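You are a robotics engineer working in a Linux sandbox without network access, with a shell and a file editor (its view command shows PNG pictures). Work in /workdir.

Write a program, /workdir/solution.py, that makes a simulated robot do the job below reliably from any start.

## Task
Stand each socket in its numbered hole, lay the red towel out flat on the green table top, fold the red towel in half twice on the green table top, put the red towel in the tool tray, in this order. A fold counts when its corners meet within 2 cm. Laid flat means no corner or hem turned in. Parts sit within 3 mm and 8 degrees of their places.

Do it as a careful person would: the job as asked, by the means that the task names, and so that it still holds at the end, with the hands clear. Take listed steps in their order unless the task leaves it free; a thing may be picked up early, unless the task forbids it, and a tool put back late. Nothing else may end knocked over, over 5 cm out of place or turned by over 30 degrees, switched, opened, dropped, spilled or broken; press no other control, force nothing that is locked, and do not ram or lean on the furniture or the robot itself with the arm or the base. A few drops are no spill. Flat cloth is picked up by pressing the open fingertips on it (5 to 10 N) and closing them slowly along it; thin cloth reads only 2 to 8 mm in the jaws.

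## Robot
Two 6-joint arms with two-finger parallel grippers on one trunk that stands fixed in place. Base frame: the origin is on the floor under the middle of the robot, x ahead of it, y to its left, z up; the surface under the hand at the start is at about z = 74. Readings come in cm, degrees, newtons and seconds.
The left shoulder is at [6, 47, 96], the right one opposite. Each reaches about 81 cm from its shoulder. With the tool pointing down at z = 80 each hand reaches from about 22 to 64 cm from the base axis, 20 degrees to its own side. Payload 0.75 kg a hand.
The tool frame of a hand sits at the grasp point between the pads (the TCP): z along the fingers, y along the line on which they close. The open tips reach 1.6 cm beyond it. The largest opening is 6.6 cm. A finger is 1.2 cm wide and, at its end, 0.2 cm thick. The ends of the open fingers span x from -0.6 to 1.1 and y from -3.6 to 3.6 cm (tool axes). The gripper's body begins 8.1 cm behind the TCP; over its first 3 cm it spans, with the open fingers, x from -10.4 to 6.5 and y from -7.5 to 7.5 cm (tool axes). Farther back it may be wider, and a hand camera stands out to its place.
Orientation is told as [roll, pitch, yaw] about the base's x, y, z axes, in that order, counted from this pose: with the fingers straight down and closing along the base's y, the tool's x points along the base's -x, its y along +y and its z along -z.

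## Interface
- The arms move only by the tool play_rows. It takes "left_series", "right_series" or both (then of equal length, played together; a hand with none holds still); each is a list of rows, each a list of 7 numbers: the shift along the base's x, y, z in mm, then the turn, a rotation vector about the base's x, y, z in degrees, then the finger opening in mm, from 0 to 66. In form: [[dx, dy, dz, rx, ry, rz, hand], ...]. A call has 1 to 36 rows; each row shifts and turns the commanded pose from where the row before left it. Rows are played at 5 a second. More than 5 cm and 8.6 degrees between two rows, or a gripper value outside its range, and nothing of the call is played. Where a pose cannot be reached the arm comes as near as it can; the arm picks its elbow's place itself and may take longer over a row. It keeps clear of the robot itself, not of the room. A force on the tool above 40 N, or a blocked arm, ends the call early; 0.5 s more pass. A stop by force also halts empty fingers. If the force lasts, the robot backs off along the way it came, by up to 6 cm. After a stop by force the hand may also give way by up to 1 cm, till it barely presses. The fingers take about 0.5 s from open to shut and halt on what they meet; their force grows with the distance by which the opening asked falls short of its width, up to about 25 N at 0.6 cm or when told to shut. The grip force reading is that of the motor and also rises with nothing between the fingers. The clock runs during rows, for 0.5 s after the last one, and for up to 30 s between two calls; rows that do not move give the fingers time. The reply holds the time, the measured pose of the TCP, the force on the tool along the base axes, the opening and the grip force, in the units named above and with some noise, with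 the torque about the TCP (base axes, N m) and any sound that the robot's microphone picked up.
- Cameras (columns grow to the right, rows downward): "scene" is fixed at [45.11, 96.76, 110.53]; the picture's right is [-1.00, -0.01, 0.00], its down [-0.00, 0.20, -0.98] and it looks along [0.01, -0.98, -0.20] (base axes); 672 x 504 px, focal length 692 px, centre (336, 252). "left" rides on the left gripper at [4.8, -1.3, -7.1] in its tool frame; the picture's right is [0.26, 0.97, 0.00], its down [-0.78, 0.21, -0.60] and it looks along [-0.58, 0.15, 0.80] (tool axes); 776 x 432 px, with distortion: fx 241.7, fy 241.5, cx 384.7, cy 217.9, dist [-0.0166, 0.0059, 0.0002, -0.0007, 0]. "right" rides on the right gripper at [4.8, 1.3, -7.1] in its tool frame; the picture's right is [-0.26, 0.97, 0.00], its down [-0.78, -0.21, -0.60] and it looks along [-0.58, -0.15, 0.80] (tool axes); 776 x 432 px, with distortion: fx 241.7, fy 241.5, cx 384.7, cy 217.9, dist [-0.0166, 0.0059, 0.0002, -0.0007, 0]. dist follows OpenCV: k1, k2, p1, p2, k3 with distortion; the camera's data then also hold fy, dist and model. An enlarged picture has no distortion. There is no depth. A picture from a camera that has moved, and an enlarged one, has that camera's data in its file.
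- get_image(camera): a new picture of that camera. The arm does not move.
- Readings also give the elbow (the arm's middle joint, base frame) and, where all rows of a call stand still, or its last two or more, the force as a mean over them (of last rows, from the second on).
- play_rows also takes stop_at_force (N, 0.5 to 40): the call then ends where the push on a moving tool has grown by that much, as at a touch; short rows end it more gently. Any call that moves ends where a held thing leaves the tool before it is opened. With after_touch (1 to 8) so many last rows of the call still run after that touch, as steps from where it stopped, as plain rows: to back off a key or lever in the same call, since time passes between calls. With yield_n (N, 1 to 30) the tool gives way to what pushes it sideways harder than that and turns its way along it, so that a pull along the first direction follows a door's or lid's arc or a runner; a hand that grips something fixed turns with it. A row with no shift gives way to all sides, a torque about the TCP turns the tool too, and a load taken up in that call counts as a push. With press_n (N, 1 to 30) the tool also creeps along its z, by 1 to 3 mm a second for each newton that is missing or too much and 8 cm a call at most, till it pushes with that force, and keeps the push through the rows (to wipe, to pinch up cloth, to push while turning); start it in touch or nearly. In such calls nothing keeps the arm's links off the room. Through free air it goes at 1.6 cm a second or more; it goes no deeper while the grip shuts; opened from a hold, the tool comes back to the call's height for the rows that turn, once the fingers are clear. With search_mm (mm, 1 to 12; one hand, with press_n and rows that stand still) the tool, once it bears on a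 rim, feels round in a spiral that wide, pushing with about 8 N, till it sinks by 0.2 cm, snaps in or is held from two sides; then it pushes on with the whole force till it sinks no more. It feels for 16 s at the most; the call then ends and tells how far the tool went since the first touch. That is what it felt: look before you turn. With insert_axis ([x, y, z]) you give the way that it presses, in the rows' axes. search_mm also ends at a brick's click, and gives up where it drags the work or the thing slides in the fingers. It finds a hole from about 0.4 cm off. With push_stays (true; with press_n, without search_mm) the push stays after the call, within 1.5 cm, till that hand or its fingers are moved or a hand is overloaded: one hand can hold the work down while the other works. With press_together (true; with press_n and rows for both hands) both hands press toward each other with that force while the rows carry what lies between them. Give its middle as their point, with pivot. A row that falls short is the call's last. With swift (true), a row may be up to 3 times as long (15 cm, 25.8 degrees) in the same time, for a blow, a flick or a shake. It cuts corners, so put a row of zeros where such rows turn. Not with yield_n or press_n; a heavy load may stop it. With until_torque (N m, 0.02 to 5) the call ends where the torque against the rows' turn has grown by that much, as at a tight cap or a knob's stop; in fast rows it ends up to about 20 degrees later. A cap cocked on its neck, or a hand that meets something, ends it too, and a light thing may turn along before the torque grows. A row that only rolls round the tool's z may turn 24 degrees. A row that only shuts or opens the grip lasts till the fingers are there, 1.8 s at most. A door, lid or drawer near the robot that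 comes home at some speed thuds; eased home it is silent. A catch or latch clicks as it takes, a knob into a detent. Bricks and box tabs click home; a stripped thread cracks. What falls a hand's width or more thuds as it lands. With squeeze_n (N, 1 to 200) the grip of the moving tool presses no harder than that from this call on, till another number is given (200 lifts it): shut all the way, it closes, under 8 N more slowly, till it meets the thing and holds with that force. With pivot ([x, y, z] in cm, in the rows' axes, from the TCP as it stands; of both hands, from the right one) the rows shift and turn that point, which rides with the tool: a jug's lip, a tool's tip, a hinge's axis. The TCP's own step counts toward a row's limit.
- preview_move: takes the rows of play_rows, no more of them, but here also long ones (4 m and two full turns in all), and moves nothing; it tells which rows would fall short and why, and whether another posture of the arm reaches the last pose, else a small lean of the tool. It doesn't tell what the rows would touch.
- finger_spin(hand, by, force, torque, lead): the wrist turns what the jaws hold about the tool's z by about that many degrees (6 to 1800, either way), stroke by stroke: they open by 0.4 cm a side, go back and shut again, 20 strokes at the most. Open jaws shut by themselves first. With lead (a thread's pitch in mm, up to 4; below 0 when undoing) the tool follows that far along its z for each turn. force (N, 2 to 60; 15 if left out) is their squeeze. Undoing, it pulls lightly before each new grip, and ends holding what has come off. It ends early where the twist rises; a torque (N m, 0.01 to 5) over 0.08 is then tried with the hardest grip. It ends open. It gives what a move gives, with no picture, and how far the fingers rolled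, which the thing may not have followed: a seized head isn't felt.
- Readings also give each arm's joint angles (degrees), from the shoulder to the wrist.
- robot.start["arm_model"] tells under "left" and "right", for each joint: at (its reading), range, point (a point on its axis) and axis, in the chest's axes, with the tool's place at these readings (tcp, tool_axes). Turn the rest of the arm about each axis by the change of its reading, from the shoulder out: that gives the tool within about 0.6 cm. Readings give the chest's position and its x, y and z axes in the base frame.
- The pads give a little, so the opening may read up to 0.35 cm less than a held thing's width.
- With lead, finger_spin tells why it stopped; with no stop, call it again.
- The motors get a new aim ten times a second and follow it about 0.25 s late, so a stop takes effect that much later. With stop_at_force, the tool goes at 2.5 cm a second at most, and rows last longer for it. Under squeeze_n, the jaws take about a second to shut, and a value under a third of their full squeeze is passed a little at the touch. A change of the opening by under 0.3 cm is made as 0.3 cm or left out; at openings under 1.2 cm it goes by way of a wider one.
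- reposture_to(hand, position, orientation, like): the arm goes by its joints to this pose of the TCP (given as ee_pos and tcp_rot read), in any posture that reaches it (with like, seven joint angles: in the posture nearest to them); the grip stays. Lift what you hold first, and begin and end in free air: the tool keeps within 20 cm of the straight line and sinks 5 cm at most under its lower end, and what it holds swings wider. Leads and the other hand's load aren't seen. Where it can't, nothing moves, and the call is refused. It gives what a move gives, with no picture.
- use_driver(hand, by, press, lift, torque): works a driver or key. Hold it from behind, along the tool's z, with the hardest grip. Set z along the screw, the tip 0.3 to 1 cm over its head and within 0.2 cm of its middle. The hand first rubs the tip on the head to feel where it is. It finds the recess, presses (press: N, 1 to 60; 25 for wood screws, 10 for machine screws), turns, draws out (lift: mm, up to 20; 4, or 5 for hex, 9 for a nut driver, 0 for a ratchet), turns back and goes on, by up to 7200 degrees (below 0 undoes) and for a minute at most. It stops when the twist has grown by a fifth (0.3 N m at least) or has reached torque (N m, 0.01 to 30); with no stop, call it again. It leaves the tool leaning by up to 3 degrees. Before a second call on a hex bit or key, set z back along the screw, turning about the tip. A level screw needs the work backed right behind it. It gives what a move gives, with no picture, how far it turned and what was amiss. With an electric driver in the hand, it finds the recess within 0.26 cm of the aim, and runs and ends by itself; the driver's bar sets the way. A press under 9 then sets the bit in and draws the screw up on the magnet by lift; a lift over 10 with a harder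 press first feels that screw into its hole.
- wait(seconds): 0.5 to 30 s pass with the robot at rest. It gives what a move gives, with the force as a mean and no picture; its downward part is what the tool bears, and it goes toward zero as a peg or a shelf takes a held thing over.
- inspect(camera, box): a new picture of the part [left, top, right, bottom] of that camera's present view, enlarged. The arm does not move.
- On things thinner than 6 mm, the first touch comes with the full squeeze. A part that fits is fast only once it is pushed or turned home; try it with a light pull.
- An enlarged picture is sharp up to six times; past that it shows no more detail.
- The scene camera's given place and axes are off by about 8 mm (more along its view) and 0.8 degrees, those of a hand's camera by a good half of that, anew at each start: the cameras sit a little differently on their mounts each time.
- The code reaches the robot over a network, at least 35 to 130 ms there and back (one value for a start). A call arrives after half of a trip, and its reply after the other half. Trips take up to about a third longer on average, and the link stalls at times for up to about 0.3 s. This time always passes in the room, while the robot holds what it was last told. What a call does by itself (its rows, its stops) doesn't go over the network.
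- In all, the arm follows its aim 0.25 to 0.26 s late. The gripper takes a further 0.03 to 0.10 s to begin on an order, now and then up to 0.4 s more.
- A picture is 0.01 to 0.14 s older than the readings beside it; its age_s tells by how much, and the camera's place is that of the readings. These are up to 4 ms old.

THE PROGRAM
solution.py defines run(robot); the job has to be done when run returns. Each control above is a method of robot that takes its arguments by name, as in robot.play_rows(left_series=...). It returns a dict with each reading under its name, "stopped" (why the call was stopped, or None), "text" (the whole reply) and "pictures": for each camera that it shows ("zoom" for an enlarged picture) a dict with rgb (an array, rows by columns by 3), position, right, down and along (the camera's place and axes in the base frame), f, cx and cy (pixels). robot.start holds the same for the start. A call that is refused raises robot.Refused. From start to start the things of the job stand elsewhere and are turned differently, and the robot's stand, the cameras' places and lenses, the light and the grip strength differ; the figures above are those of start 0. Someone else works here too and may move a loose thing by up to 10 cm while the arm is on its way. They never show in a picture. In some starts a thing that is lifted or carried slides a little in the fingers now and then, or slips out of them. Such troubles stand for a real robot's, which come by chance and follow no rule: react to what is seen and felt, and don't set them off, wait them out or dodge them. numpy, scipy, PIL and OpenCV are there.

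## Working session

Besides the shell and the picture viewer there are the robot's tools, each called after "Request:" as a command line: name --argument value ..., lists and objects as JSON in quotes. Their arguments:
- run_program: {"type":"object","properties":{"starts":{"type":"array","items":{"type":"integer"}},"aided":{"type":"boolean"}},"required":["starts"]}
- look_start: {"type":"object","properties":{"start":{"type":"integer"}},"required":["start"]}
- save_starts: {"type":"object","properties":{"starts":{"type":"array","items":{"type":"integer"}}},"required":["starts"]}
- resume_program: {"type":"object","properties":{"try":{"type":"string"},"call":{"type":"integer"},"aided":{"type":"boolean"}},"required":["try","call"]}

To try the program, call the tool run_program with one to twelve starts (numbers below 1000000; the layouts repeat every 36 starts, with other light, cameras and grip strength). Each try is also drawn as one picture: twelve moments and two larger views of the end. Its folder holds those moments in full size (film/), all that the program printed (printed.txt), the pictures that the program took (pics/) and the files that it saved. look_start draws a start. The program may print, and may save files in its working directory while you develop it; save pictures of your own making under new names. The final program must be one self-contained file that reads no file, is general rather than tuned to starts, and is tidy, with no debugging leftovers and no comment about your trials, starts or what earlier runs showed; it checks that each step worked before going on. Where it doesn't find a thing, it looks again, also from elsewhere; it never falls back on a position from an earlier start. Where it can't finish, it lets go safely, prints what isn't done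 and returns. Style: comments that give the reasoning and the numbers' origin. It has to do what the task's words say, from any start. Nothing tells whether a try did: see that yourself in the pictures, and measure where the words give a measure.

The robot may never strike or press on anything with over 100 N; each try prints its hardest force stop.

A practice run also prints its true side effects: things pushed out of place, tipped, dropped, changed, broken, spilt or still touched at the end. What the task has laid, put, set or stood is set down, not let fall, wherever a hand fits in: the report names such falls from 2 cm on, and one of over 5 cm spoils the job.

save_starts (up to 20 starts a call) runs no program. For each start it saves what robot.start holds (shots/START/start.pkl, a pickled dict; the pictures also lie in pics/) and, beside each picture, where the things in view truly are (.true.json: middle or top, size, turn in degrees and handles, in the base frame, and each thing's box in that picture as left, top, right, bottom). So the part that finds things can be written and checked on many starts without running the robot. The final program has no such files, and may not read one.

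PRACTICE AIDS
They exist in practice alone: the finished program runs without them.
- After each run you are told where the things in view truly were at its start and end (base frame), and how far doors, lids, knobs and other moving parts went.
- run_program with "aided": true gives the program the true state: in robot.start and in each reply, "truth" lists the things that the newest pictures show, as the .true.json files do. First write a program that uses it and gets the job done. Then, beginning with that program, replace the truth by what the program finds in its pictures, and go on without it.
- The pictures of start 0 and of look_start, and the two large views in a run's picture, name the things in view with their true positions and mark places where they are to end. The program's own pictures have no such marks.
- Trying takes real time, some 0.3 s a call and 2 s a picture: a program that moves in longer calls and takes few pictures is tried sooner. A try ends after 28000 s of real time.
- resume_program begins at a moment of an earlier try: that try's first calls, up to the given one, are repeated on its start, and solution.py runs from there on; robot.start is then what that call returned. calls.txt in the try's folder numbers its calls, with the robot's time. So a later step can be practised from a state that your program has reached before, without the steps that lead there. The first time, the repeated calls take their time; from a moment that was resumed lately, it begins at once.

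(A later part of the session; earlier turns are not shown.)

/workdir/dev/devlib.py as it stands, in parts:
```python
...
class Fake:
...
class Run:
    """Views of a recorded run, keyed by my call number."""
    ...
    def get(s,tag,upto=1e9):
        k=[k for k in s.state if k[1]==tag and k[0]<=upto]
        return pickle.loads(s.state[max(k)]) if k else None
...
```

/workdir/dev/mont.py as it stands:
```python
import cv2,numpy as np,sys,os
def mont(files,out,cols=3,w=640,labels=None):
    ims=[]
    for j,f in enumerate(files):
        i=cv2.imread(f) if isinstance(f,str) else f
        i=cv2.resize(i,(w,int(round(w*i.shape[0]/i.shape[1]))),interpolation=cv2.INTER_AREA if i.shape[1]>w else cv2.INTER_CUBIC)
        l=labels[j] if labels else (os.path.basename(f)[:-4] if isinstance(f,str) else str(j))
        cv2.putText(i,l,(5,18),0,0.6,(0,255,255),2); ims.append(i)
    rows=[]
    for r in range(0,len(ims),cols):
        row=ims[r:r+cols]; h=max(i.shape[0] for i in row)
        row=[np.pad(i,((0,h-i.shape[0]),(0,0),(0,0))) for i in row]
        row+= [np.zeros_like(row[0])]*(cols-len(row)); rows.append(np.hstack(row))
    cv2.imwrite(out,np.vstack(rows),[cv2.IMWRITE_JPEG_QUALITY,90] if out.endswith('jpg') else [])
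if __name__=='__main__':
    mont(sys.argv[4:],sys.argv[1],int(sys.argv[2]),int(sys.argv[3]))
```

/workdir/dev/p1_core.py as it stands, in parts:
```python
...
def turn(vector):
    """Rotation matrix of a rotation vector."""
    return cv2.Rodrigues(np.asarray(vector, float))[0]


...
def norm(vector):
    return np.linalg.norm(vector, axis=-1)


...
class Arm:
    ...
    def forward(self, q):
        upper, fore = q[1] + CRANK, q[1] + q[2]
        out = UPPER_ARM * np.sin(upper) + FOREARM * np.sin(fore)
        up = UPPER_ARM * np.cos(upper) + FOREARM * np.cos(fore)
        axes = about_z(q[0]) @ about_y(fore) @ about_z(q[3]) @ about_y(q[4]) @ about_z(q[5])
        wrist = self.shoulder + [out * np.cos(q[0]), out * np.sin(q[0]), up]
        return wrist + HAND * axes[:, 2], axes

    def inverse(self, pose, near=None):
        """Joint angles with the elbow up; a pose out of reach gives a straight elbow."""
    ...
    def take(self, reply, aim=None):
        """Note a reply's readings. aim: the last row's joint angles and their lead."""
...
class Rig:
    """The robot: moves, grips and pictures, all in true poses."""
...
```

```bash
cd /workdir/runs; for s in 6 23; do echo == $s; cut -c1-170 008_start$s/notes.txt | grep -v "check grip\|in hand\|at socket\|calibration\|wall\|find_" ; done
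```

```text
== 6
[c18 t24 w59] tray [ 38.3  -48.1    1.57] standing {0: array([ 43.22, -54.89]), 1: array([ 32.44, -39.78]), 2: array([ 38.07, -47.62]), 3: array([ 32.76, -55.12]), 4: arr
[c18 t24 w61] slide 2 [-9.48  2.54] from [ 74.72 -43.93   4.18] to [ 66.1  -41.72   4.28] cost 8.61 0.36
[c20 t36 w74] slide look [ 74.73 -43.87   4.18  76.34   0.    -0.  ] 77.37
[c22 t39 w77] hooked [ 76.97 -43.59  75.68] [-0.04  0.04 -0.33]
[c23 t41 w80] slid [ 72.49 -42.31  75.8 ] [-0.3   0.04 -0.45] [ 9.   0.5 -4. ]
[c24 t43 w84] slid [ 67.61 -41.04  75.98] [-0.16  0.02 -0.62] [ 7.2  1.6 -1.5]
[c27 t48 w91] slid to [ 64.65 -41.27   4.21  76.36   0.    -0.  ]
[c27 t48 w91] PLACE 0 [np.float64(20.0), np.float64(20.0)] [np.float64(-50.0), np.float64(10.0)] R 65.42
[c29 t52 w96] pick 0 [ 43.22 -54.89  74.4 ] seen [ 43.12 -54.78   2.05]
[c33 t56 w104] gripped 2.00 0 [ 43.22 -54.95  74.29] 0.75
[c37 t62 w117] over hole [ 64.64 -41.23   4.22  76.43  -0.     0.  ] 39.21
[c37 t62 w118] foot [-0.39 -0.02  0.86]
[c38 t63 w121] lower 0.76 [-0.18 -0.01  0.65] [-10.9  -3.4   0.5]
[c39 t64 w122] lower 0.45 [0.05 0.1  0.48] [-10.8  -2.8   0.6]
[c40 t65 w123] lower 0.15 [0.2  0.01 0.42] [-0.7 -0.4  0.4]
[c41 t66 w125] lower -0.90 [ 0.08  0.18 -0.66] [2.5 0.5 1.4]
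[c42 t68 w128] bottom [ 0.25  0.17 -1.56] [-1.6  0.2  9.9]
[c44 t69 w132] seated [0.05 0.14 0.13] [0. 0. 1.] 0.49
[c44 t69 w132] PLACE 1 [np.float64(15.0), np.float64(15.0)] [np.float64(-40.0), np.float64(10.0)] R 62.76
[c46 t74 w139] pick 1 [ 32.44 -39.78  74.4 ] seen [ 32.34 -39.53   2.29]
[c50 t78 w146] gripped 2.30 1 [ 32.4  -39.61  74.41] 0.74
[c54 t84 w160] over hole [ 64.83 -41.03   4.22  76.41  -0.    -0.  ] 38.82
[c54 t84 w161] foot [-0.75 -0.08  0.84]
[c55 t86 w164] again [0.16 0.1  2.14]
[c56 t87 w166] lower 1.00 [-0.   -0.08  0.81] [-6.8 -1.1 -0.1]
[c57 t88 w168] lower 0.45 [-0.05 -0.13  0.58] [-2.7 -1.1  1.1]
[c58 t89 w169] lower 0.15 [0.07 0.15 0.38] [2.1 1.  2.2]
[c59 t90 w171] lower -0.90 [ 0.01 -0.02 -0.91] [1.8 0.6 1.9]
[c60 t92 w174] bottom [ 0.07 -0.   -1.59] [-14.2  -1.    6.4]
[c62 t93 w178] seated [-0.24 -0.03  0.11] [0.05 0.01 1.  ] 0.49
[c62 t93 w178] slide 2 [ 7.63 -4.41] from [ 64.83 -41.03   4.22] to [ 71.69 -44.9    4.11] cost 2.06 0.74
[c64 t96 w183] slide look [ 64.86 -41.04   4.21  76.39  -0.    -0.  ] 45.13
[c66 t99 w189] hooked [ 67.2  -40.28  76.77] [-0.56 -0.01 -1.41]
[c69 t103 w198] slid to [ 63.87 -41.13   4.22  76.41  -0.    -0.  ]
[c69 t103 w199] slide 2 [ 8.51 -2.28] from [ 63.87 -41.13   4.22] to [ 71.54 -43.09   4.13] cost 2.24 0.74
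[c71 t106 w203] slide look [ 63.9  -41.1    4.22  76.4   -0.    -0.  ] 48.33
[c73 t109 w207] hooked [ 66.37 -39.94  76.78] [-0.68 -0.4  -1.4 ]
[c76 t114 w214] slid to [ 64.12 -41.86   4.22  76.43  -0.    -0.  ]
[c76 t114 w215] slide 2 [ 8.51 -2.28] from [ 64.12 -41.86   4.22] to [ 71.8  -43.82   4.13] cost 2.16 0.71
[c78 t116 w219] slide look [ 64.14 -41.8    4.22  76.35  -0.    -0.  ] 51.56
[c80 t120 w223] hooked [ 66.72 -40.98  76.82] [-0.66 -0.06 -1.45]
[c83 t124 w231] slid to [ 64.55 -42.15   4.2   76.41  -0.    -0.  ]
[c83 t124 w231] slide 2 [ 7.55 -2.02] from [ 64.55 -42.15   4.2 ] to [ 71.26 -43.87   4.13] cost 2.07 0.71
[c85 t126 w234] slide look [ 64.55 -42.1    4.2   76.38   0.    -0.  ] 47.19
[c87 t129 w239] hooked [ 66.96 -41.11  76.8 ] [-0.62 -0.27 -1.43]
[c90 t133 w248] slid to [ 65.3  -42.67   4.22  76.4   -0.    -0.  ]
[c90 t133 w249] slide 2 [ 7.55 -2.02] from [ 65.3  -42.67   4.22] to [ 72.02 -44.38   4.14] cost 1.90 0.71
[c92 t136 w253] slide look [ 65.32 -42.64   4.22  76.36  -0.    -0.  ] 49.91
[c94 t139 w259] hooked [ 67.93 -41.66  76.84] [-0.68 -0.22 -1.47]
[c97 t143 w268] slid to [ 65.63 -43.05   4.23  76.42  -0.    -0.  ]
[c97 t143 w268] slide 2 [ 6.58 -1.76] from [ 65.63 -43.05   4.23] to [ 71.38 -44.52   4.16] cost 1.83 0.71
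[c99 t146 w272] slide look [ 65.65 -43.01   4.23  76.36  -0.    -0.  ] 46.76
[c101 t149 w279] hooked [ 67.84 -42.11  76.77] [-0.42 -0.16 -1.41]
[c104 t153 w286] slid to [ 66.68 -43.17   4.24  76.41  -0.    -0.  ]
[c104 t153 w286] slide 2 [ 5.62 -1.51] from [ 66.68 -43.17   4.24] to [ 71.47 -44.4    4.19] cost 1.62 0.70
[c106 t156 w290] slide look [ 66.71 -43.13   4.24  76.38  -0.    -0.  ] 48.80
[c108 t159 w296] hooked [ 69.15 -42.15  76.77] [-0.68 -0.22 -1.41]
[c111 t163 w304] slid to [ 67.58 -43.48   4.28  76.41  -0.    -0.  ]
[c111 t163 w304] PLACE 2 [np.float64(15.0), np.float64(15.0)] [np.float64(-50.0), np.float64(0.0)] R 62.82
[c113 t167 w310] pick 2 [ 38.07 -47.62  74.4 ] seen [ 38.   -47.39   2.59]
[c117 t171 w316] gripped 2.59 2 [ 38.06 -47.53  74.38] 0.72
[c121 t176 w329] over hole [ 67.61 -43.44   4.28  76.36  -0.    -0.  ] 49.38
[c121 t176 w329] foot [-0.03  0.22  2.37]
[c122 t179 w334] lower 1.00 [0.31 0.2  2.32] [-12.9   0.1  16.1]
[c123 t180 w339] lower 0.45 [0.85 0.19 2.1 ] [-13.8   0.7  21.8]
[c124 t182 w344] lower 0.15 [0.48 0.16 0.94] [ 4.8  1.5 24.7]
[c125 t184 w348] lower -0.90 [ 0.28  0.15 -0.25] [-10.4   2.1  28.8]
[c126 t184 w349] over hole [ 67.67 -43.47   4.28  76.34  -0.    -0.  ] 42.24
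[c126 t184 w350] foot [ 0.56  0.07 -0.97]
[c127 t186 w357] again [-2.56 -0.61 -1.39]
[c128 t188 w360] lower -1.49 [ 0.06 -0.08 -1.87] [ 7.5 -0.1 -1.7]
[c129 t189 w362] lower -1.97 [ 0.04 -0.1  -2.09] [12.1 -0.2  0.7]
[c130 t190 w365] lower -2.19 [ 0.28  0.1  -1.03] [-5.  -0.2  0. ]
[c131 t191 w367] lower -0.90 [ 0.16  0.13 -0.03] [10.   0.2 -2.8]
[c132 t191 w368] over hole [ 67.82 -43.47   4.29  76.42  -0.    -0.  ] 47.93
[c132 t191 w369] foot [ 0.3   0.09 -0.6 ]
[c133 t193 w373] again [-3.87 -0.32  1.75]
[c134 t195 w377] lower 1.00 [0.86 0.1  3.24] [-2.2  0.4 -0.1]
[c135 t197 w381] lower 0.45 [-0.11 -0.09  0.55] [-4.1 -0.4 -0.1]
[c136 t198 w383] lower 0.15 [ 0.12 -0.08 -0.16] [ 2.5 -0.5 -0.6]
[c137 t199 w386] lower -0.90 [-0.18 -0.03 -1.51] [4.  0.6 2.9]
[c138 t200 w388] bottom [-0.01  0.07 -1.48] [ 5.  -0.4  3.4]
[c140 t201 w393] seated [0.32 0.09 0.04] [-0.05 -0.    1.  ] 0.53
[c140 t201 w393] PLACE 3 [np.float64(15.0), np.float64(15.0)] [np.float64(-50.0), np.float64(0.0)] R 60.96
[c142 t206 w399] pick 3 [ 32.76 -55.12  74.4 ] seen [ 32.65 -55.02   2.91]
[c146 t211 w408] gripped 2.89 3 [ 32.76 -55.21  74.26] 0.74
[c150 t216 w421] over hole [ 67.88 -43.44   4.29  76.42   0.    -0.  ] 26.57
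[c150 t216 w421] foot [-0.55  0.02  0.59]
[c151 t218 w425] again [0.12 0.05 1.95]
[c152 t219 w427] lower 1.00 [-0.27  0.08  0.66] [-0.1 -0.3  1.1]
[c153 t220 w429] lower 0.45 [-0.19 -0.1   0.32] [-3.5 -0.7  0.5]
[c154 t221 w431] lower 0.15 [ 0.2  -0.01  0.25] [ 1.8  0.2 -0.5]
[c155 t222 w434] lower -0.90 [ 0.16 -0.02 -0.43] [-4.  -1.6  3.6]
[c156 t224 w438] bottom [ 0.23 -0.04 -1.86] [-0.4 -0.2  4.8]
[c158 t225 w441] seated [-0.01  0.03 -0.  ] [-0.01 -0.    1.  ] 0.49
[c158 t225 w441] PLACE 4 [np.float64(15.0), np.float64(15.0)] [np.float64(-20.0), np.float64(0.0)] R 59.03
[c160 t229 w446] pick 4 [ 42.81 -40.09  74.4 ] seen [ 42.77 -39.89   3.53]
[c164 t233 w454] gripped 3.54 4 [ 42.92 -39.97  74.32] 0.71
[c168 t238 w466] over hole [ 67.81 -43.46   4.28  76.38   0.     0.  ] 16.15
[c168 t238 w467] foot [-0.53  0.41  1.2 ]
[c169 t240 w469] again [-0.03 -0.02  1.78]
[c170 t241 w472] lower 1.00 [ 0.28 -0.13  1.41] [-0.6  0.1  0. ]
[c171 t242 w474] lower 0.45 [ 0.01 -0.01  0.55] [-0.8  0.3 -0.7]
[c172 t243 w476] lower 0.15 [-0.01  0.15  0.19] [-1.   0.   0.1]
[c173 t244 w479] lower -0.90 [-0.04  0.07 -0.89] [-0.5  0.3  0.8]
[c174 t246 w484] bottom [ 0.13  0.07 -1.56] [-3.8 -0.6  5.1]
[c176 t247 w487] seated [0.2  0.02 0.03] [-0.01 -0.    1.  ] 0.62
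[c177 t250 w491] END astray 1.40
== 23
[c18 t23 w54] tray [ 38.6  -47.2    1.57] standing {0: array([ 43.52, -54.19]), 1: array([ 32.79, -38.83]), 2: array([ 38.4 , -46.77]), 3: array([ 32.99, -54.33]), 4: arr
[c18 t23 w57] slide 1 [-2.34  4.05] from [ 57.93 -52.06   4.87] to [ 56.43 -48.56   4.96] cost 3.46 0.16
[c20 t34 w71] slide look [ 57.97 -52.1    4.87  76.8    0.    -0.  ] 71.20
[c22 t37 w74] hooked [ 58.31 -46.46  75.69] [-0.19  0.01 -0.34]
[c23 t39 w76] slid [ 55.91 -42.75  75.6 ] [-0.14  0.35 -0.25] [ 8.1 -0.8 -0.7]
[c26 t43 w83] slid to [ 55.65 -48.48   4.9   76.75   0.    -0.  ]
[c26 t43 w83] PLACE 4 [np.float64(15.0), np.float64(15.0)] [np.float64(50.0), np.float64(-30.0)] R 52.94
[c28 t46 w89] pick 4 [ 43.3 -39.2  74.4] seen [ 43.47 -39.15   3.7 ]
[c32 t50 w96] gripped 3.58 4 [ 43.57 -39.13  74.44] 0.60
[c36 t56 w109] over hole [ 55.55 -48.47   4.9   76.85   0.    -0.  ] 23.28
[c36 t56 w110] foot [-0.2   0.15  1.59]
[c37 t58 w113] lower 1.00 [ 0.07 -0.03  1.09] [-0.9  1.6  0.2]
[c38 t59 w115] lower 0.45 [0.06 0.03 0.53] [ 1.  -0.1 -0.1]
[c39 t60 w117] lower 0.15 [-0.09 -0.06 -0.03] [ 0.2 -0.9 -0.2]
[c40 t61 w118] lower -0.90 [-0.    0.02 -0.84] [ 0.6 -0.2  1.5]
[c41 t63 w121] bottom [ 0.13 -0.01 -1.59] [-0.1  1.2  5.6]
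[c43 t64 w125] seated [0.14 0.03 0.09] [-0.01  0.    1.  ] 0.55
[c43 t64 w125] slide 0 [ 2.27 -3.93] from [ 55.55 -48.47   4.9 ] to [ 56.61 -52.     4.8 ] cost 0.86 0.29
[c45 t67 w131] slide look [ 55.63 -48.46   4.89  76.81  -0.    -0.  ] 44.75
[c47 t70 w139] hooked [ 55.83 -38.42  77.11] [-0.88 -0.23 -1.75]
[c50 t75 w149] slid to [ 54.78 -48.62   4.89  76.74   0.    -0.  ]
[c50 t75 w149] slide 2 [ 2.41 -4.17] from [ 54.78 -48.62   4.89] to [ 56.71 -52.05   4.84] cost 0.93 0.25
[c52 t77 w153] slide look [ 54.82 -48.65   4.89  76.75   0.     0.  ] 43.89
[c54 t80 w157] hooked [ 55.67 -47.35  75.57] [-0.03 -0.03 -0.22]
[c55 t82 w160] slid [ 58.13 -50.99  75.6 ] [-0.08 -0.57 -0.25] [-8.4  3.8  8.6]
[c58 t85 w168] slid to [ 56.38 -52.6    4.87  76.7   -0.    -0.  ]
[c58 t85 w168] PLACE 3 [np.float64(15.0), np.float64(15.0)] [np.float64(-90.0), np.float64(-30.0)] R 52.42
[c60 t90 w174] pick 3 [ 32.99 -54.33  74.4 ] seen [ 32.96 -54.31   3.1 ]
[c64 t94 w181] gripped 3.02 3 [ 33.04 -54.46  74.41] 0.60
[c68 t99 w193] over hole [ 56.25 -52.63   4.87  76.83  -0.     0.  ] 24.80
[c68 t99 w194] foot [-0.6   0.23  1.31]
[c69 t101 w197] again [ 0.21 -0.07  2.06]
[c70 t102 w199] lower 1.00 [ 0.19 -0.03  1.27] [-3.1  0.   0.6]
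[c71 t103 w202] lower 0.45 [0.04 0.02 0.46] [-2.4  0.1  1.2]
[c72 t104 w203] lower 0.15 [0.03 0.1  0.13] [-5.4  1.4  0.5]
[c73 t106 w205] lower -0.90 [ 0.02  0.   -0.76] [-2.9  0.5  1.1]
[c74 t107 w208] bottom [ 0.16 -0.04 -1.73] [-4.4  0.1  5. ]
[c76 t108 w211] seated [0.06 0.11 0.14] [-0.  0.  1.] 0.56
[c76 t108 w211] PLACE 2 [np.float64(15.0), np.float64(15.0)] [np.float64(-50.0), np.float64(0.0)] R 50.95
[c78 t112 w216] pick 2 [ 38.4  -46.77  74.4 ] seen [ 38.38 -46.8    2.75]
[c82 t116 w223] gripped 2.63 2 [ 38.43 -46.88  74.43] 0.65
[c86 t120 w234] over hole [ 56.34 -52.63   4.87  76.78   0.     0.  ] 28.43
[c86 t120 w235] foot [-0.86  0.07  1.51]
[c87 t122 w237] again [ 0.15 -0.01  1.97]
[c88 t123 w239] lower 1.00 [ 0.31 -0.03  1.32] [-1.1  0.1  1.6]
[c89 t124 w240] lower 0.45 [ 0.04 -0.01  0.48] [-0.1 -0.3  1.8]
[c90 t125 w241] lower 0.15 [-0.05 -0.02  0.14] [0.1 0.5 2.1]
[c91 t126 w244] lower -0.90 [-0.03  0.02 -0.88] [-0.9  0.   1.3]
[c92 t128 w247] bottom [ 0.13 -0.02 -1.72] [-1.4  0.8  6.6]
[c94 t129 w253] seated [-0.06  0.01  0.21] [-0.01 -0.    1.  ] 0.59
[c94 t129 w253] PLACE 1 [np.float64(15.0), np.float64(15.0)] [np.float64(80.0), np.float64(0.0)] R 50.17
[c96 t134 w260] pick 1 [ 32.79 -38.83  74.4 ] seen [ 32.9  -38.75   2.45]
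[c100 t138 w268] gripped 2.33 1 [ 33.05 -38.48  74.37] 0.53
[c104 t143 w281] over hole [ 56.36 -52.75   4.87  76.81  -0.    -0.  ] 18.77
[c104 t143 w281] foot [-0.6  -0.09  1.66]
[c105 t145 w284] again [0.29 0.03 2.08]
[c106 t146 w286] lower 1.00 [-0.07 -0.13  1.05] [0.1 0.  1.5]
[c107 t147 w288] lower 0.45 [-0.06 -0.06  0.37] [ 0.3 -1.3  1.1]
[c108 t148 w290] lower 0.15 [-0.01 -0.06  0.19] [ 0.6 -0.1  1.9]
[c109 t149 w293] lower -0.90 [ 0.32 -0.12 -0.28] [-1.5 -1.   9.4]
[c110 t149 w294] over hole [ 56.39 -52.72   4.87  76.81  -0.     0.  ] 14.98
[c110 t149 w295] foot [ 0.26 -0.1  -0.24]
[c111 t152 w300] again [-0.32  0.11  1.36]
[c112 t152 w302] lower 1.00 [-0.02  0.08  1.05] [1.  0.6 1.2]
[c113 t153 w304] lower 0.45 [ 0.01 -0.03  0.45] [1.2 0.2 1.5]
[c114 t154 w306] lower 0.15 [-0.19  0.03 -0.02] [-3.6  0.7  1. ]
[c115 t155 w309] lower -0.90 [ 0.01 -0.13 -0.65] [-3.8  0.   4.3]
[c116 t157 w313] bottom [ 0.23 -0.14 -1.65] [-2.   0.2  7.3]
[c118 t158 w318] seated [-0.08 -0.04  0.12] [-0.02 -0.    1.  ] 0.54
[c118 t158 w318] PLACE 0 [np.float64(15.0), np.float64(15.0)] [np.float64(-50.0), np.float64(0.0)] R 49.72
[c120 t162 w325] pick 0 [ 43.52 -54.19  74.4 ] seen [ 43.51 -54.27   2.17]
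[c124 t166 w331] gripped 2.04 0 [ 43.54 -54.29  74.55] 0.61
[c128 t170 w342] over hole [ 56.35 -52.78   4.87  76.82  -0.    -0.  ] 21.57
[c128 t170 w342] foot [-0.54 -0.07  1.84]
[c129 t172 w345] again [-0.21  0.02  1.87]
[c130 t173 w347] lower 1.00 [0.17 0.07 1.06] [-5.9 -0.9  0.8]
[c131 t174 w349] lower 0.45 [ 0.29 -0.01  0.62] [-4.7  0.   0.2]
[c132 t174 w351] lower 0.15 [-0.04  0.06  0.23] [-2.9 -1.   0. ]
[c133 t176 w353] lower -0.90 [ 0.08 -0.07 -0.9 ] [-0.3 -0.5  1.9]
[c134 t177 w356] bottom [ 0.15 -0.05 -1.61] [-3.2 -1.1  8.4]
[c136 t178 w361] seated [0.   0.02 0.09] [-0.  0.  1.] 0.57
[c137 t181 w365] END astray 0.35
```

```bash
cd /workdir/dev; python3 - <<'P'
from devlib import *
r=Run('008_start17')
for c in range(28,52):
    n,a,rep=r.log[c]
    t={x['name']:x for x in rep.get('truth',[])}
    print(c,n,[ (k[:12],v['centre'] if 'centre' in v else v) for k,v in t.items() if 'twenty-seven' in k or 'block' in k])
print(r.log[43][2]['truth'])
P
```

```text
28 get_image [('socket block', [64.3, -50.8, 75.3]), ('twenty-seven', [45.5, -40.3, 76.3])]
29 play_rows [('socket block', [64.3, -50.8, 75.3]), ('twenty-seven', [45.5, -40.3, 76.3])]
30 get_image [('socket block', [64.3, -50.8, 75.3]), ('twenty-seven', [45.5, -40.3, 76.3])]
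31 play_rows [('socket block', [64.3, -50.8, 75.3]), ('twenty-seven', [45.5, -40.3, 76.3])]
32 play_rows [('socket block', [64.3, -50.8, 75.3]), ('twenty-seven', [45.5, -40.3, 76.3])]
33 get_image [('socket block', [64.3, -50.8, 75.3]), ('twenty-seven', [45.5, -40.3, 76.3])]
34 play_rows [('socket block', [64.3, -50.8, 75.3]), ('twenty-seven', [45.3, -40.1, 76.3])]
35 get_image [('socket block', [64.3, -50.8, 75.3]), ('twenty-seven', [45.3, -40.1, 76.3])]
36 play_rows [('socket block', [64.3, -50.8, 75.3]), ('twenty-seven', [45.4, -39.9, 82.1])]
37 play_rows [('socket block', [64.3, -50.8, 75.3]), ('twenty-seven', [72.1, -46.2, 80.6])]
38 get_image [('socket block', [64.3, -50.8, 75.3]), ('twenty-seven', [71.9, -46.2, 80.2])]
39 play_rows [('socket block', [64.3, -50.8, 75.3]), ('twenty-seven', [71.0, -46.0, 78.6])]
40 play_rows [('socket block', [64.3, -50.8, 75.3]), ('twenty-seven', [71.6, -45.9, 78.6])]
41 play_rows [('socket block', [64.3, -50.8, 75.3]), ('twenty-seven', [71.6, -46.0, 78.3])]
42 play_rows [('socket block', [63.9, -50.9, 75.3]), ('twenty-seven', [71.4, -46.0, 77.2])]
43 play_rows [('socket block', [64.0, -50.9, 75.3]), ('twenty-seven', [71.5, -46.0, 77.0])]
44 play_rows [('socket block', [64.2, -50.9, 75.3]), ('twenty-seven', [72.2, -46.0, 80.5])]
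45 get_image [('socket block', [64.2, -50.9, 75.3]), ('twenty-seven', [72.3, -46.0, 80.5])]
46 play_rows [('socket block', [64.2, -50.9, 75.3]), ('twenty-seven', [69.2, -46.0, 78.6])]
47 play_rows [('socket block', [64.2, -50.9, 75.3]), ('twenty-seven', [70.4, -46.1, 78.5])]
48 play_rows [('socket block', [64.2, -50.9, 75.3]), ('twenty-seven', [71.1, -46.1, 78.4])]
49 play_rows [('socket block', [64.1, -50.9, 75.3]), ('twenty-seven', [71.1, -46.1, 78.4])]
50 play_rows [('socket block', [64.1, -50.9, 75.3]), ('twenty-seven', [71.3, -46.1, 78.3])]
51 get_image [('socket block', [64.1, -50.9, 75.3]), ('twenty-seven', [71.3, -46.1, 78.3])]
[{'name': 'socket block', 'centre': [64.0, -50.9, 75.3], 'size': [24.0, 6.2, 2.6], 'yaw': 29.0, 'tilt': 0, 'foot_top_z': [74.0, 76.6]}, {'name': 'thirteen millimetre socket', 'centre': [45.5, -55.3, 76.3], 'size': [2.2, 2.2, 3.8], 'yaw': -90.0, 'tilt': 0, 'foot_top_z': [74.4, 78.2]}, {'name': 'seventeen millimetre socket', 'centre': [35.0, -39.8, 76.3], 'size': [2.4, 2.4, 3.8], 'yaw': -90.0, 'tilt': 0, 'foot_top_z': [74.4, 78.2]}, {'name': 'nineteen millimetre socket', 'centre': [40.5, -47.8, 76.3], 'size': [2.7, 2.7, 3.8], 'yaw': -90.0, 'tilt': 0, 'foot_top_z': [74.4, 78.2]}, {'name': 'twenty-two millimetre socket', 'centre': [35.0, -55.3, 76.3], 'size': [3.1, 3.1, 3.8], 'yaw': -90.0, 'tilt': 0, 'foot_top_z': [74.4, 78.2]}, {'name': 'twenty-seven millimetre socket', 'centre': [71.5, -46.0, 77.0], 'size': [3.7, 3.7, 3.8], 'yaw': -137.0, 'tilt': 4, 'foot_top_z': [74.9, 79.1]}, {'name': 'red towel', 'centre': [50.3, -14.3, 75.7], 'corners': [[43.0, -8.9, 75.4], [46.0, -26.5, 74.1], [62.2, -15.5, 74.4], [57.2, -2.6, 74.1]], 'top_z': 81.0, 'own_corners': [[45.7, -14.0, 74.1], [46.1, -26.3, 77.6], [56.5, -22.7, 74.1], [57.2, -2.6, 74.1]], 'lies_open':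 0.29}, {'name': 'green table top', 'top': [60.0, 7.7, 74.0], 'size': [142.6, 68.0], 'yaw': 90.0}, {'name': 'tray', 'top': [40.5, -48.3, 74.4], 'size': [27.9, 21.9], 'yaw': -90.0}, {'name': 'tool tray', 'centre': [40.5, -48.3, 75.1], 'size': [28.5, 22.5, 2.2], 'yaw': -90.0, 'tilt': 0, 'foot_top_z': [74.0, 76.2]}, {'name': 'folded blue t-shirt', 'centre': [45.9, 60.3, 76.9], 'size': [28.6, 37.2, 2.0], 'yaw': -89.0, 'tilt': 0, 'foot_top_z': [76.0, 77.9]}, {'name': 'folded blue t-shirt', 'centre': [47.6, 60.8, 74.9], 'size': [28.6, 37.2, 2.0], 'yaw': -91.0, 'tilt': 0, 'foot_top_z': [73.6, 76.2]}]
```

```bash
cd /workdir/dev; cat t_lag.py; cat > t_lag2.py <<'P'
import sys,pickle,numpy as np
from devlib import *
import p1_core as C
np.set_printoptions(precision=2,suppress=True,linewidth=200)
def series(name,hand='right'):
    d='/workdir/runs/'+name; log=pickle.load(open(d+'/log.pkl','rb'))
    rig=C.Rig(Fake(log[0][2])); arm=getattr(rig,hand)
    cmd=arm.forward(arm.read); q=arm.read.copy(); out=[]
    for c,(n,a,r) in enumerate(log):
        if c==0 or 'left_ee_pos' not in r: continue
        path=[q]; before=arm.read.copy()
        for row in a.get(hand+'_series',[]):
            cmd=(cmd[0]+np.array(row[:3])/10,C.turn(np.array(row[3:6])*C.DEG)@cmd[1]); q=arm.inverse(cmd,q); path.append(q)
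        arm.take(r)
        reset='measured one' in (r.get('stopped') or '')
        out.append(dict(c=c,path=np.array(path),before=before,read=arm.read.copy(),reset=reset,opts={k:v for k,v in a.items() if 'series' not in k},R=C.norm(cmd[0][:2]-arm.shoulder[:2]),open=arm.opening,force=arm.force,oor=any('out of reach' in k for k in r),t=r['t']))
        if reset: cmd=arm.forward(arm.read); q=arm.read.copy()
    return out
if __name__=='__main__':
    for o in series(sys.argv[1]):
        if int(sys.argv[2])<=o['c']<=int(sys.argv[3]):
            p=o['path']; k=[0,1,2,4]
            print(o['c'],'n',len(p)-1,'R%.0f'%o['R'],'op%.1f'%o['open'],'cmd-read',((p[-1]-o['read'])/C.DEG)[k],'moved',((o['read']-o['before'])/C.DEG)[k],'last3',((p[-1]-p[max(0,len(p)-5)])/C.DEG)[k],o['reset'] or '',o['opts'] or '')
P
python3 t_lag2.py 008_start23 0 137
```

```text
from devlib import *
from p1_core import *
import sys
np.set_printoptions(precision=2,suppress=True,linewidth=200)
for name in sys.argv[1:]:
    r=Run(name); st=r.log[0][2]; R=Rig(Fake(st)).right
    p,a=R.forward(R.read); prev=R.read.copy(); qa=prev.copy()
    print(name)
    for c,(n,k,rep) in enumerate(r.log):
        if n!='play_rows': continue
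        if 'press_n' in k: break
        hist=[]
        for row in k['right_series']:
            p=p+np.array(row[:3])/10; a=turn(np.array(row[3:6])*DEG)@a; qa=R.inverse((p,a),qa); hist.append(qa)
        R.take(rep); q=R.read
        arm=R.forward(q)[0]
        print(c,len(hist),'R %.0f z %.1f'%(norm(arm[:2]-[6,-47]),arm[2]),'q',(q/DEG)[[1,2,4]].round(0),'dq',((q-prev)/DEG)[[0,1,2,4]],'aim-q',((qa-q)/DEG)[[0,1,2,4]],'aim-pos',p-arm); prev=q
1 n 12 R39 op6.6 cmd-read [-0.09  0.76 -1.21  0.74] moved [-21.54  42.4  -27.62   9.87] last3 [-1.94  7.5  -7.33  3.61]  
4 n 12 R32 op6.6 cmd-read [ 0.45 -1.62  0.45 -0.52] moved [  3.6  -17.18  27.18 -19.69] last3 [ 0.52 -2.52  3.82 -2.86]  
7 n 21 R49 op6.6 cmd-read [-0.11  0.28 -1.18  0.59] moved [ -4.75  38.7  -65.6   31.99] last3 [-0.3   4.76 -8.96  4.55]  
10 n 13 R60 op6.6 cmd-read [ 0.03 -2.35 -0.61  0.46] moved [  2.77  -6.91  21.75 -55.17] last3 [ 0.73 -0.21  2.63 -7.91]  
13 n 21 R51 op6.6 cmd-read [ 0.36 -2.46  0.51 -0.59] moved [ 22.85 -14.11  22.57  -2.43] last3 [ 2.11 -0.14  0.07  0.83]  
16 n 15 R58 op6.6 cmd-read [ 0.16  0.26 -1.33  0.79] moved [ 25.56  22.77 -36.75  24.18] last3 [ 2.17  4.29 -7.57  3.97]  
19 n 18 R51 op0.0 cmd-read [-0.13  0.59 -0.72  0.46] moved [-49.66 -16.79  46.56 -42.17] last3 [-5.22  4.56  0.5  -5.42]  
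21 n 4 R52 op0.0 cmd-read [-0.12  0.57 -1.54  0.44] moved [-0.11  4.39 -2.68 -2.03] last3 [-0.1   4.37 -3.5  -2.06]  
22 n 5 R53 op0.0 cmd-read [-0.11  0.83 -1.35  0.4 ] moved [ 0.    2.96 -1.44 -1.81] last3 [ 0.01  2.81 -1.1  -1.59]  
23 n 6 R51 op0.0 cmd-read [ 0.42 -1.45 -0.22  0.34] moved [ 4.92 -2.94  6.13 -2.93] last3 [ 3.67 -1.75  4.16 -1.96]  
24 n 5 R49 op0.0 cmd-read [ 0.15 -1.92 -0.14  0.37] moved [ 0.29 -5.83  2.08  4.92] last3 [ 0.36 -6.23  3.32  3.94]  
25 n 8 R44 op6.6 cmd-read [-0.11 -1.56 -0.19  0.36] moved [ -7.49 -18.     8.3    8.48] last3 [-3.04 -5.06  2.89  1.85]  
27 n 12 R38 op6.3 cmd-read [ 0.25  0.53  0.16 -0.55] moved [  7.48   1.93  14.34 -10.6 ] last3 [ 1.97  2.45  2.38 -2.83]  
29 n 3 R38 op6.3 cmd-read [ 0.33  0.5   0.08 -0.5 ] moved [ 0.39  4.8   0.65 -5.13] last3 [ 0.47  4.77  0.57 -5.08]  
30 n 3 R38 op6.3 cmd-read [ 0.43  0.53  0.17 -0.97] moved [-0.02  2.34  0.07 -1.92] last3 [ 0.08  2.37  0.16 -2.39]  
32 n 2 R38 op3.6 cmd-read [ 0.34  0.44  0.07 -0.63] moved [ 0.09  0.09  0.1  -0.34] last3 [0. 0. 0. 0.]  
34 n 4 R39 op3.6 cmd-read [ 0.2  -1.85 -0.7  -0.12] moved [ 0.13 -8.23 -1.87  9.72] last3 [ -0.   -10.53  -2.64  10.22]  
35 n 16 R53 op3.6 cmd-read [-0.27  0.12 -0.63  0.16] moved [-14.54  22.26 -34.93   9.48] last3 [-1.56  5.81 -6.85  2.46]  
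37 n 3 R53 op3.6 cmd-read [-0.33  0.2  -0.64  0.33] moved [-0.52  0.61  0.04 -1.36] last3 [-0.58  0.68  0.02 -1.19]  
38 n 3 R53 op3.6 cmd-read [-0.19  0.28 -0.62  0.42] moved [-0.2   0.62  0.01 -0.49] last3 [-0.07  0.7   0.03 -0.4 ]  
39 n 1 R53 op3.6 cmd-read [ 0.05  0.08 -0.63  0.4 ] moved [ 0.14  0.64  0.03 -0.18] last3 [ 0.38  0.44  0.02 -0.2 ]  
40 n 3 R53 op3.6 cmd-read [-0.07  0.16 -0.68  0.41] moved [ 0.12  0.93  0.09 -1.11] last3 [ 0.    1.    0.04 -1.09]  
41 n 4 R53 op3.6 cmd-read [-0.1   0.67 -0.86  0.64] moved [ 0.03  0.82  0.24 -1.45] last3 [ 0.    1.33  0.05 -1.22]  
42 n 2 R53 op5.2 cmd-read [-0.14  0.37 -0.82  0.41] moved [ 0.04  0.3  -0.04  0.23] last3 [0. 0. 0. 0.]  
44 n 12 R48 op3.5 cmd-read [ 0.24  0.16 -0.15 -0.03] moved [ 17.8  -10.58  14.84  -6.42] last3 [ 3.74  4.81  2.58 -5.2 ]  
46 n 3 R50 op3.5 cmd-read [ 0.18  1.46 -0.79 -0.06] moved [ 0.49  2.37 -1.71 -2.54] last3 [ 0.42  3.66 -2.35 -2.57]  
47 n 7 R50 op3.5 cmd-read [ 0.12  3.26 -0.47  0.14] moved [-0.    2.91 -1.48 -2.15] last3 [-0.03  2.73 -0.75 -1.07]  
48 n 7 R47 op3.5 cmd-read [ 0.01 -1.65  0.03  0.77] moved [ 0.04 -2.82  3.97  4.06] last3 [-0.   -5.84  2.44  3.43]  
49 n 9 R43 op6.6 cmd-read [-0.09 -1.66  0.01  0.24] moved [-11.42 -20.09   7.84  10.05] last3 [-4.13 -4.34  2.25  1.16]  
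51 n 6 R48 op0.0 cmd-read [ 0.04  0.46 -0.37  0.23] moved [  1.32  17.86  -8.46 -10.09] last3 [ 0.53 10.1  -3.11 -6.31]  
53 n 3 R50 op0.0 cmd-read [-0.32  0.49 -1.14  0.33] moved [-0.02  3.46 -1.46 -1.93] last3 [-0.38  3.49 -2.23 -1.82]  
54 n 5 R50 op0.0 cmd-read [-0.14  0.71 -1.04  0.03] moved [-0.3   3.15 -1.64 -1.6 ] last3 [-0.1   2.94 -1.36 -1.65]  
55 n 6 R53 op0.0 cmd-read [-0.66  1.14 -1.38  0.81] moved [-4.38  3.55 -7.14  3.31] last3 [-3.33  2.82 -5.32  2.53]  
56 n 6 R51 op0.0 cmd-read [-0.17 -2.01 -0.37  0.86] moved [-0.78 -5.99  3.15  3.77] last3 [-0.1  -5.    1.96  3.06]  
57 n 7 R45 op6.6 cmd-read [ 0.05 -1.8  -0.14  0.8 ] moved [  0.13 -19.82  11.78   7.29] last3 [ 0.06 -7.78  5.87  1.74]  
59 n 17 R28 op5.7 cmd-read [-0.79  0.54  0.24 -0.74] moved [ 1.83 -8.94 30.39 -3.99] last3 [-0.82  3.24  3.69 -2.43]  
61 n 4 R28 op5.7 cmd-read [-0.97  0.71  0.13 -0.75] moved [-0.11  5.42  1.93 -7.82] last3 [-0.29  5.6   1.81 -7.83]  
62 n 3 R28 op5.7 cmd-read [-1.04  0.77  0.2  -1.23] moved [-0.1   3.15  0.09 -2.41] last3 [-0.17  3.2   0.15 -2.89]  
64 n 2 R28 op3.0 cmd-read [-1.08  0.71  0.11 -1.11] moved [ 0.04  0.06  0.09 -0.12] last3 [0. 0. 0. 0.]  
66 n 4 R29 op3.0 cmd-read [-0.79 -1.44 -0.41 -0.51] moved [ -0.28 -10.56  -2.4   11.55] last3 [  0.01 -12.71  -2.91  12.15]  
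67 n 13 R52 op3.0 cmd-read [-0.36  0.07 -0.55  0.04] moved [ -3.2   31.83 -47.82   2.3 ] last3 [ -0.72   7.79 -10.23   1.11]  
69 n 1 R54 op3.0 cmd-read [-0.05 -2.52 -1.04  0.16] moved [ 0.13 -0.43 -0.49 -0.84] last3 [ 0.44 -3.02 -0.98 -0.73]  
70 n 3 R53 op3.0 cmd-read [-0.07  0.18 -0.8   0.25] moved [ 0.1   0.99 -0.11 -0.49] last3 [ 0.08  3.69  0.13 -0.4 ]  
71 n 3 R53 op3.0 cmd-read [-0.1   0.22 -0.89  0.49] moved [ 0.01  0.86  0.11 -0.49] last3 [-0.02  0.9   0.02 -0.24]  
72 n 1 R53 op3.0 cmd-read [-0.1   0.15 -0.78  0.41] moved [-0.03  0.42 -0.11 -0.11] last3 [-0.03  0.35  0.01 -0.19]  
73 n 4 R53 op3.0 cmd-read [-0.05  0.31 -0.75  0.33] moved [-0.04  1.06  0.   -0.9 ] last3 [ 0.01  1.22  0.03 -0.98]  
74 n 5 R53 op3.0 cmd-read [-0.07  0.58 -0.72  0.38] moved [ 0.01  1.19 -0.   -1.35] last3 [ 0.    1.21  0.01 -1.06]  
75 n 2 R53 op4.5 cmd-read [-0.05  0.36 -0.68  0.35] moved [-0.02  0.22 -0.05  0.04] last3 [0. 0. 0. 0.]  
77 n 11 R33 op5.3 cmd-read [-0.39  0.85  0.22 -0.67] moved [ 15.98 -31.72  44.77  -5.58] last3 [ 6.18 -3.35 11.51 -3.01]  
79 n 4 R33 op5.3 cmd-read [-0.63  0.74  0.24 -0.75] moved [-0.18  5.99  1.03 -6.77] last3 [-0.42  5.88  1.04 -6.85]  
80 n 3 R33 op5.3 cmd-read [-0.54  0.6   0.27 -0.93] moved [-0.09  2.82  0.28 -2.61] last3 [-0.    2.68  0.31 -2.78]  
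82 n 2 R33 op2.6 cmd-read [-0.55  0.6   0.04 -0.38] moved [ 0.01 -0.    0.23 -0.55] last3 [0. 0. 0. 0.]  
84 n 4 R34 op2.6 cmd-read [-0.47 -1.29 -0.7   0.01] moved [ -0.08 -10.16  -2.17  11.02] last3 [  0.01 -12.06  -2.91  11.41]  
85 n 11 R51 op2.6 cmd-read [-0.19  0.35 -0.96  0.15] moved [-13.9   25.57 -37.68   4.46] last3 [ -2.34   7.89 -10.13   2.59]  
87 n 1 R52 op2.6 cmd-read [ 0.06 -0.03 -0.44 -0.4 ] moved [ 0.26  0.38 -1.47 -0.27] last3 [ 0.51  0.   -0.95 -0.82]  
88 n 3 R52 op2.6 cmd-read [ 0.05  0.28 -0.45  0.16] moved [ 0.03  0.81  0.04 -1.07] last3 [ 0.01  1.12  0.03 -0.51]  
89 n 3 R51 op2.6 cmd-read [ 0.01  0.32 -0.48  0.3 ] moved [ 0.02  0.94  0.03 -0.16] last3 [-0.02  0.98  0.   -0.02]  
90 n 1 R51 op2.6 cmd-read [-0.03  0.31 -0.48  0.2 ] moved [ 0.    0.39  0.   -0.11] last3 [-0.04  0.39  0.   -0.21]  
91 n 4 R51 op2.6 cmd-read [-0.02  0.37 -0.54  0.16] moved [-0.06  1.23  0.06 -1.15] last3 [-0.04  1.28  0.01 -1.19]  
92 n 4 R51 op2.6 cmd-read [ 0.01  0.67 -0.54  0.32] moved [-0.03  1.08  0.01 -1.39] last3 [-0.    1.38  0.01 -1.23]  
93 n 2 R51 op4.1 cmd-read [ 0.02  0.4  -0.46  0.1 ] moved [-0.01  0.27 -0.08  0.22] last3 [0. 0. 0. 0.]  
95 n 18 R28 op5.0 cmd-read [ 0.84  0.51  0.71 -1.62] moved [ 10.97 -33.71  46.54   0.44] last3 [ 3.49  0.36  5.53 -2.27]  
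97 n 4 R28 op5.0 cmd-read [ 0.61  0.55  0.93 -1.91] moved [ 1.13  6.42  0.58 -7.17] last3 [ 0.89  6.46  0.8  -7.46]  
98 n 3 R28 op5.0 cmd-read [ 0.2   0.53  0.81 -1.74] moved [-0.06  3.17  0.64 -3.38] last3 [-0.47  3.15  0.52 -3.2 ]  
100 n 2 R28 op2.3 cmd-read [ 0.28  0.42  0.78 -1.75] moved [-0.08  0.11  0.03  0.01] last3 [0. 0. 0. 0.]  
102 n 4 R29 op2.3 cmd-read [ 0.47 -1.54 -0.08 -1.17] moved [ -0.19 -11.32  -2.14  12.04] last3 [  0.   -13.27  -3.    12.62]  
103 n 16 R50 op2.3 cmd-read [-0.05  0.38 -0.56  0.06] moved [ -5.89  28.81 -42.05   1.13] last3 [-0.2   6.37 -7.41  1.39]  
105 n 1 R51 op2.3 cmd-read [-0.05 -2.32  0.11 -0.18] moved [-0.33 -0.25 -0.02 -1.99] last3 [-0.33 -2.96  0.64 -2.23]  
106 n 3 R50 op2.3 cmd-read [ 0.04  0.33 -0.12  0.  ] moved [-0.09  1.05  0.31 -0.44] last3 [-0.    3.7   0.08 -0.25]  
107 n 3 R50 op2.3 cmd-read [ 0.11  0.26 -0.16 -0.01] moved [ 0.01  0.83  0.05 -0.78] last3 [ 0.09  0.76  0.01 -0.8 ]  
108 n 1 R50 op2.3 cmd-read [ 0.18  0.27 -0.06 -0.22] moved [ 0.01  0.28 -0.1  -0.19] last3 [ 0.07  0.29  0.01 -0.4 ]  
109 n 4 R50 op2.3 cmd-read [ 0.3   0.98 -0.14  0.15] moved [-0.07  0.65  0.12 -1.57] last3 [ 0.06  1.36  0.03 -1.2 ]  
111 n 4 R50 op2.3 cmd-read [ 0.15 -2.37  0.31 -0.01] moved [ 0.26 -2.35  0.36  2.69] last3 [ 0.11 -5.69  0.82  2.54]  
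112 n 1 R50 op2.3 cmd-read [-0.21  0.38 -0.17  0.09] moved [-0.03  0.26  0.53 -1.9 ] last3 [-0.39  3.01  0.06 -1.8 ]  
113 n 3 R50 op2.3 cmd-read [-0.19  0.42 -0.27  0.27] moved [-0.14  0.72  0.11 -0.84] last3 [-0.12  0.75  0.01 -0.66]  
114 n 1 R50 op2.3 cmd-read [-0.11  0.33 -0.44  0.2 ] moved [-0.05  0.46  0.18 -0.22] last3 [ 0.02  0.37  0.01 -0.29]  
115 n 3 R50 op2.3 cmd-read [ 0.02  0.65 -0.47  0.03] moved [-0.06  0.85  0.05 -1.31] last3 [ 0.07  1.17  0.02 -1.48]  
116 n 5 R50 op2.3 cmd-read [-0.03  0.97 -0.35  0.08] moved [ 0.04  1.39 -0.1  -1.58] last3 [ 0.    1.41  0.   -1.26]  
117 n 2 R50 op3.8 cmd-read [ 0.13  0.69 -0.37  0.1 ] moved [-0.16  0.27  0.02 -0.03] last3 [0. 0. 0. 0.]  
119 n 13 R39 op4.7 cmd-read [-0.43  0.91 -0.22 -0.08] moved [ -4.73 -19.46  23.69   3.25] last3 [-1.69  0.98  4.89 -1.71]  
121 n 3 R38 op4.7 cmd-read [-0.44  0.66  0.12 -0.34] moved [-0.45  4.77  0.66 -5.37] last3 [-0.46  4.52  1.   -5.63]  
122 n 3 R38 op4.7 cmd-read [-0.4   0.71  0.03 -0.53] moved [-0.05  2.11  0.69 -2.54] last3 [-0.01  2.16  0.59 -2.73]  
124 n 2 R38 op2.0 cmd-read [-0.28  0.67 -0.29  0.25] moved [-0.12  0.04  0.31 -0.78] last3 [0. 0. 0. 0.]  
126 n 4 R39 op2.0 cmd-read [-0.15 -1.68 -0.71  0.19] moved [-0.13 -8.09 -2.24 10.02] last3 [  0.   -10.43  -2.66   9.96]  
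127 n 11 R50 op2.0 cmd-read [ 0.27  0.38 -0.63  0.28] moved [ 10.54  16.21 -24.15   3.39] last3 [ 1.91  5.64 -6.13  0.48]  
129 n 1 R50 op2.0 cmd-read [ 0.31  0.41 -1.18  0.56] moved [ 0.32  0.41 -0.76  0.21] last3 [ 0.36  0.44 -1.31  0.5 ]  
130 n 3 R51 op2.0 cmd-read [ 0.23  0.22 -0.7  -0.25] moved [ 0.12  1.33 -0.46 -1.14] last3 [ 0.04  1.14  0.02 -1.96]  
131 n 3 R51 op2.0 cmd-read [ 0.2   0.35 -0.7   0.37] moved [-0.04  0.57  0.02 -0.77] last3 [-0.07  0.7   0.01 -0.15]  
132 n 1 R50 op2.0 cmd-read [ 0.14  0.42 -0.59  0.59] moved [ 0.03  0.45 -0.11  0.63] last3 [-0.03  0.51  0.    0.85]  
133 n 4 R50 op2.0 cmd-read [ 0.09  0.39 -0.59  0.24] moved [-0.01  1.45  0.01 -1.5 ] last3 [-0.06  1.42  0.01 -1.85]  
134 n 4 R50 op2.0 cmd-read [ 0.09  0.92 -0.73  0.21] moved [ 0.    0.85  0.15 -1.21] last3 [ 0.    1.38  0.01 -1.24]  
135 n 2 R50 op3.5 cmd-read [ 0.05  0.58 -0.58  0.51] moved [ 0.03  0.34 -0.15 -0.3 ] last3 [0. 0. 0. 0.]  
137 n 7 R46 op3.5 cmd-read [ 0.39 -2.04 -0.78  0.53] moved [  9.8  -11.55  -9.69  35.96] last3 [ 8.17 -4.15 -7.33 22.93]  
```

```bash
cd /workdir/dev; cat t_ins.py; cat > t_show.py <<'P'
import sys
from devlib import *
from p2_vision import *
from mont import mont
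r=Run(sys.argv[1]); cs=[int(c) for c in sys.argv[2:]]
mont([r.files[c] for c in cs],'/workdir/v/a.jpg',2,776,[str(c) for c in cs])
P
python3 t_show.py 008_start17 28 33 38 45
```

```text
from devlib import *
from p2_vision import *
from mont import mont
import time
np.set_printoptions(precision=2,suppress=True,linewidth=200)
N=['thirteen','seventeen','nineteen','twenty-two','twenty-seven']
import re
ims=[]; E=[]
for name in ('007_start4','007_start5','007_start1','007_start10','007_start27','007_start28','007_start9','007_start2'):
    r=Run(name); txt=open(r.d+'/notes.txt').read(); R=r.rig.right; empty=list(range(5))
    for blk in txt.split('] socket ')[1:]:
        i=int(blk[0]); cs=[int(x) for x in re.findall(r'\[c(\d+) [^\]]*\] settled',blk)]
        if not cs: continue
        s=np.array([float(x) for x in re.findall(r'close look \[array\(\[([^\]]*)\]',blk)[0].split(',')]) if 'array' in blk else np.array([float(x) for x in re.findall(r'was \[([^\]]*)\]',blk)[0].split()])
        v=r.V[cs[0]+1]; t=time.time()
        foot,ax,g=refine_socket(v,at_height(s,TRAY_FLOOR),UP,SOCKET_WIDTHS[i],np.array([.25,.25,.1,1e-3])); out='%s %d z %.2f g %.2f |'%(name[-2:],i,foot[2],g)
        v=r.V[cs[0]+3]
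        foot,ax,g=refine_socket(v,foot,UP,SOCKET_WIDTHS[i],np.array([.15,.15,.05,.01])); p,a=R.forward(v.read+R.errors[:6]); hf,ha=a.T@(foot-p),a.T@ax; out+=' %s %.2f'%(hf,g)
        bl=np.array([float(x) for x in re.findall(r'\] block \[([^\]]*)\]',blk)[0].split()])
        for c in (cs[0]+6,cs[1]+1):
            v=r.V[c]; p,a=R.forward(v.read+R.errors[:6]); T=r.truth[c]; s=np.array(T[N[i]+' millimetre socket']['centre'])
            foot,ax,g=refine_socket(v,p+a@hf,a@ha,SOCKET_WIDTHS[i],np.array([.1,.1,.1,.03]))
            b=T['socket block']; bp=np.r_[b['centre'][:2],b['yaw']*DEG]; h=placed(bp,HOLES[i])
            fit,l=refine_block(v,bl,empty); hole=block_points(fit,HOLES[i]); e=(foot-hole)+ax*1.9*np.array([1,1,0])-np.r_[s[:2]-h,s[2]-1.9-76.6]; E.append(e)
            out+=' | d %s %.1f g %.2f bz %.2f err %s'%(a.T@(foot-p)-hf,np.arccos(ax@a@ha)/DEG,g,fit[3],e)
        im=cv2.resize(v.rgb[:,:,::-1],None,fx=2,fy=2,interpolation=cv2.INTER_CUBIC)
        for q in v.pixels(np.r_[socket_outline(foot,ax,SOCKET_WIDTHS[i],v.pose()[0]).mean(1),block_points(fit,HOLES[i]+ring(HOLE_WIDTHS[i]/2))]): cv2.circle(im,tuple(np.round(q*2+.5).astype(int)),1,(0,255,255),-1)
        ims.append(im[160:500,590:930])
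        print(out); empty.remove(i)
E=np.array(E); print(E[0::2].mean(0),E[0::2].std(0),E[1::2].mean(0),E[1::2].std(0),time.time()-t)
mont(ims[:18],'/workdir/v/m1.jpg',6,330)
```

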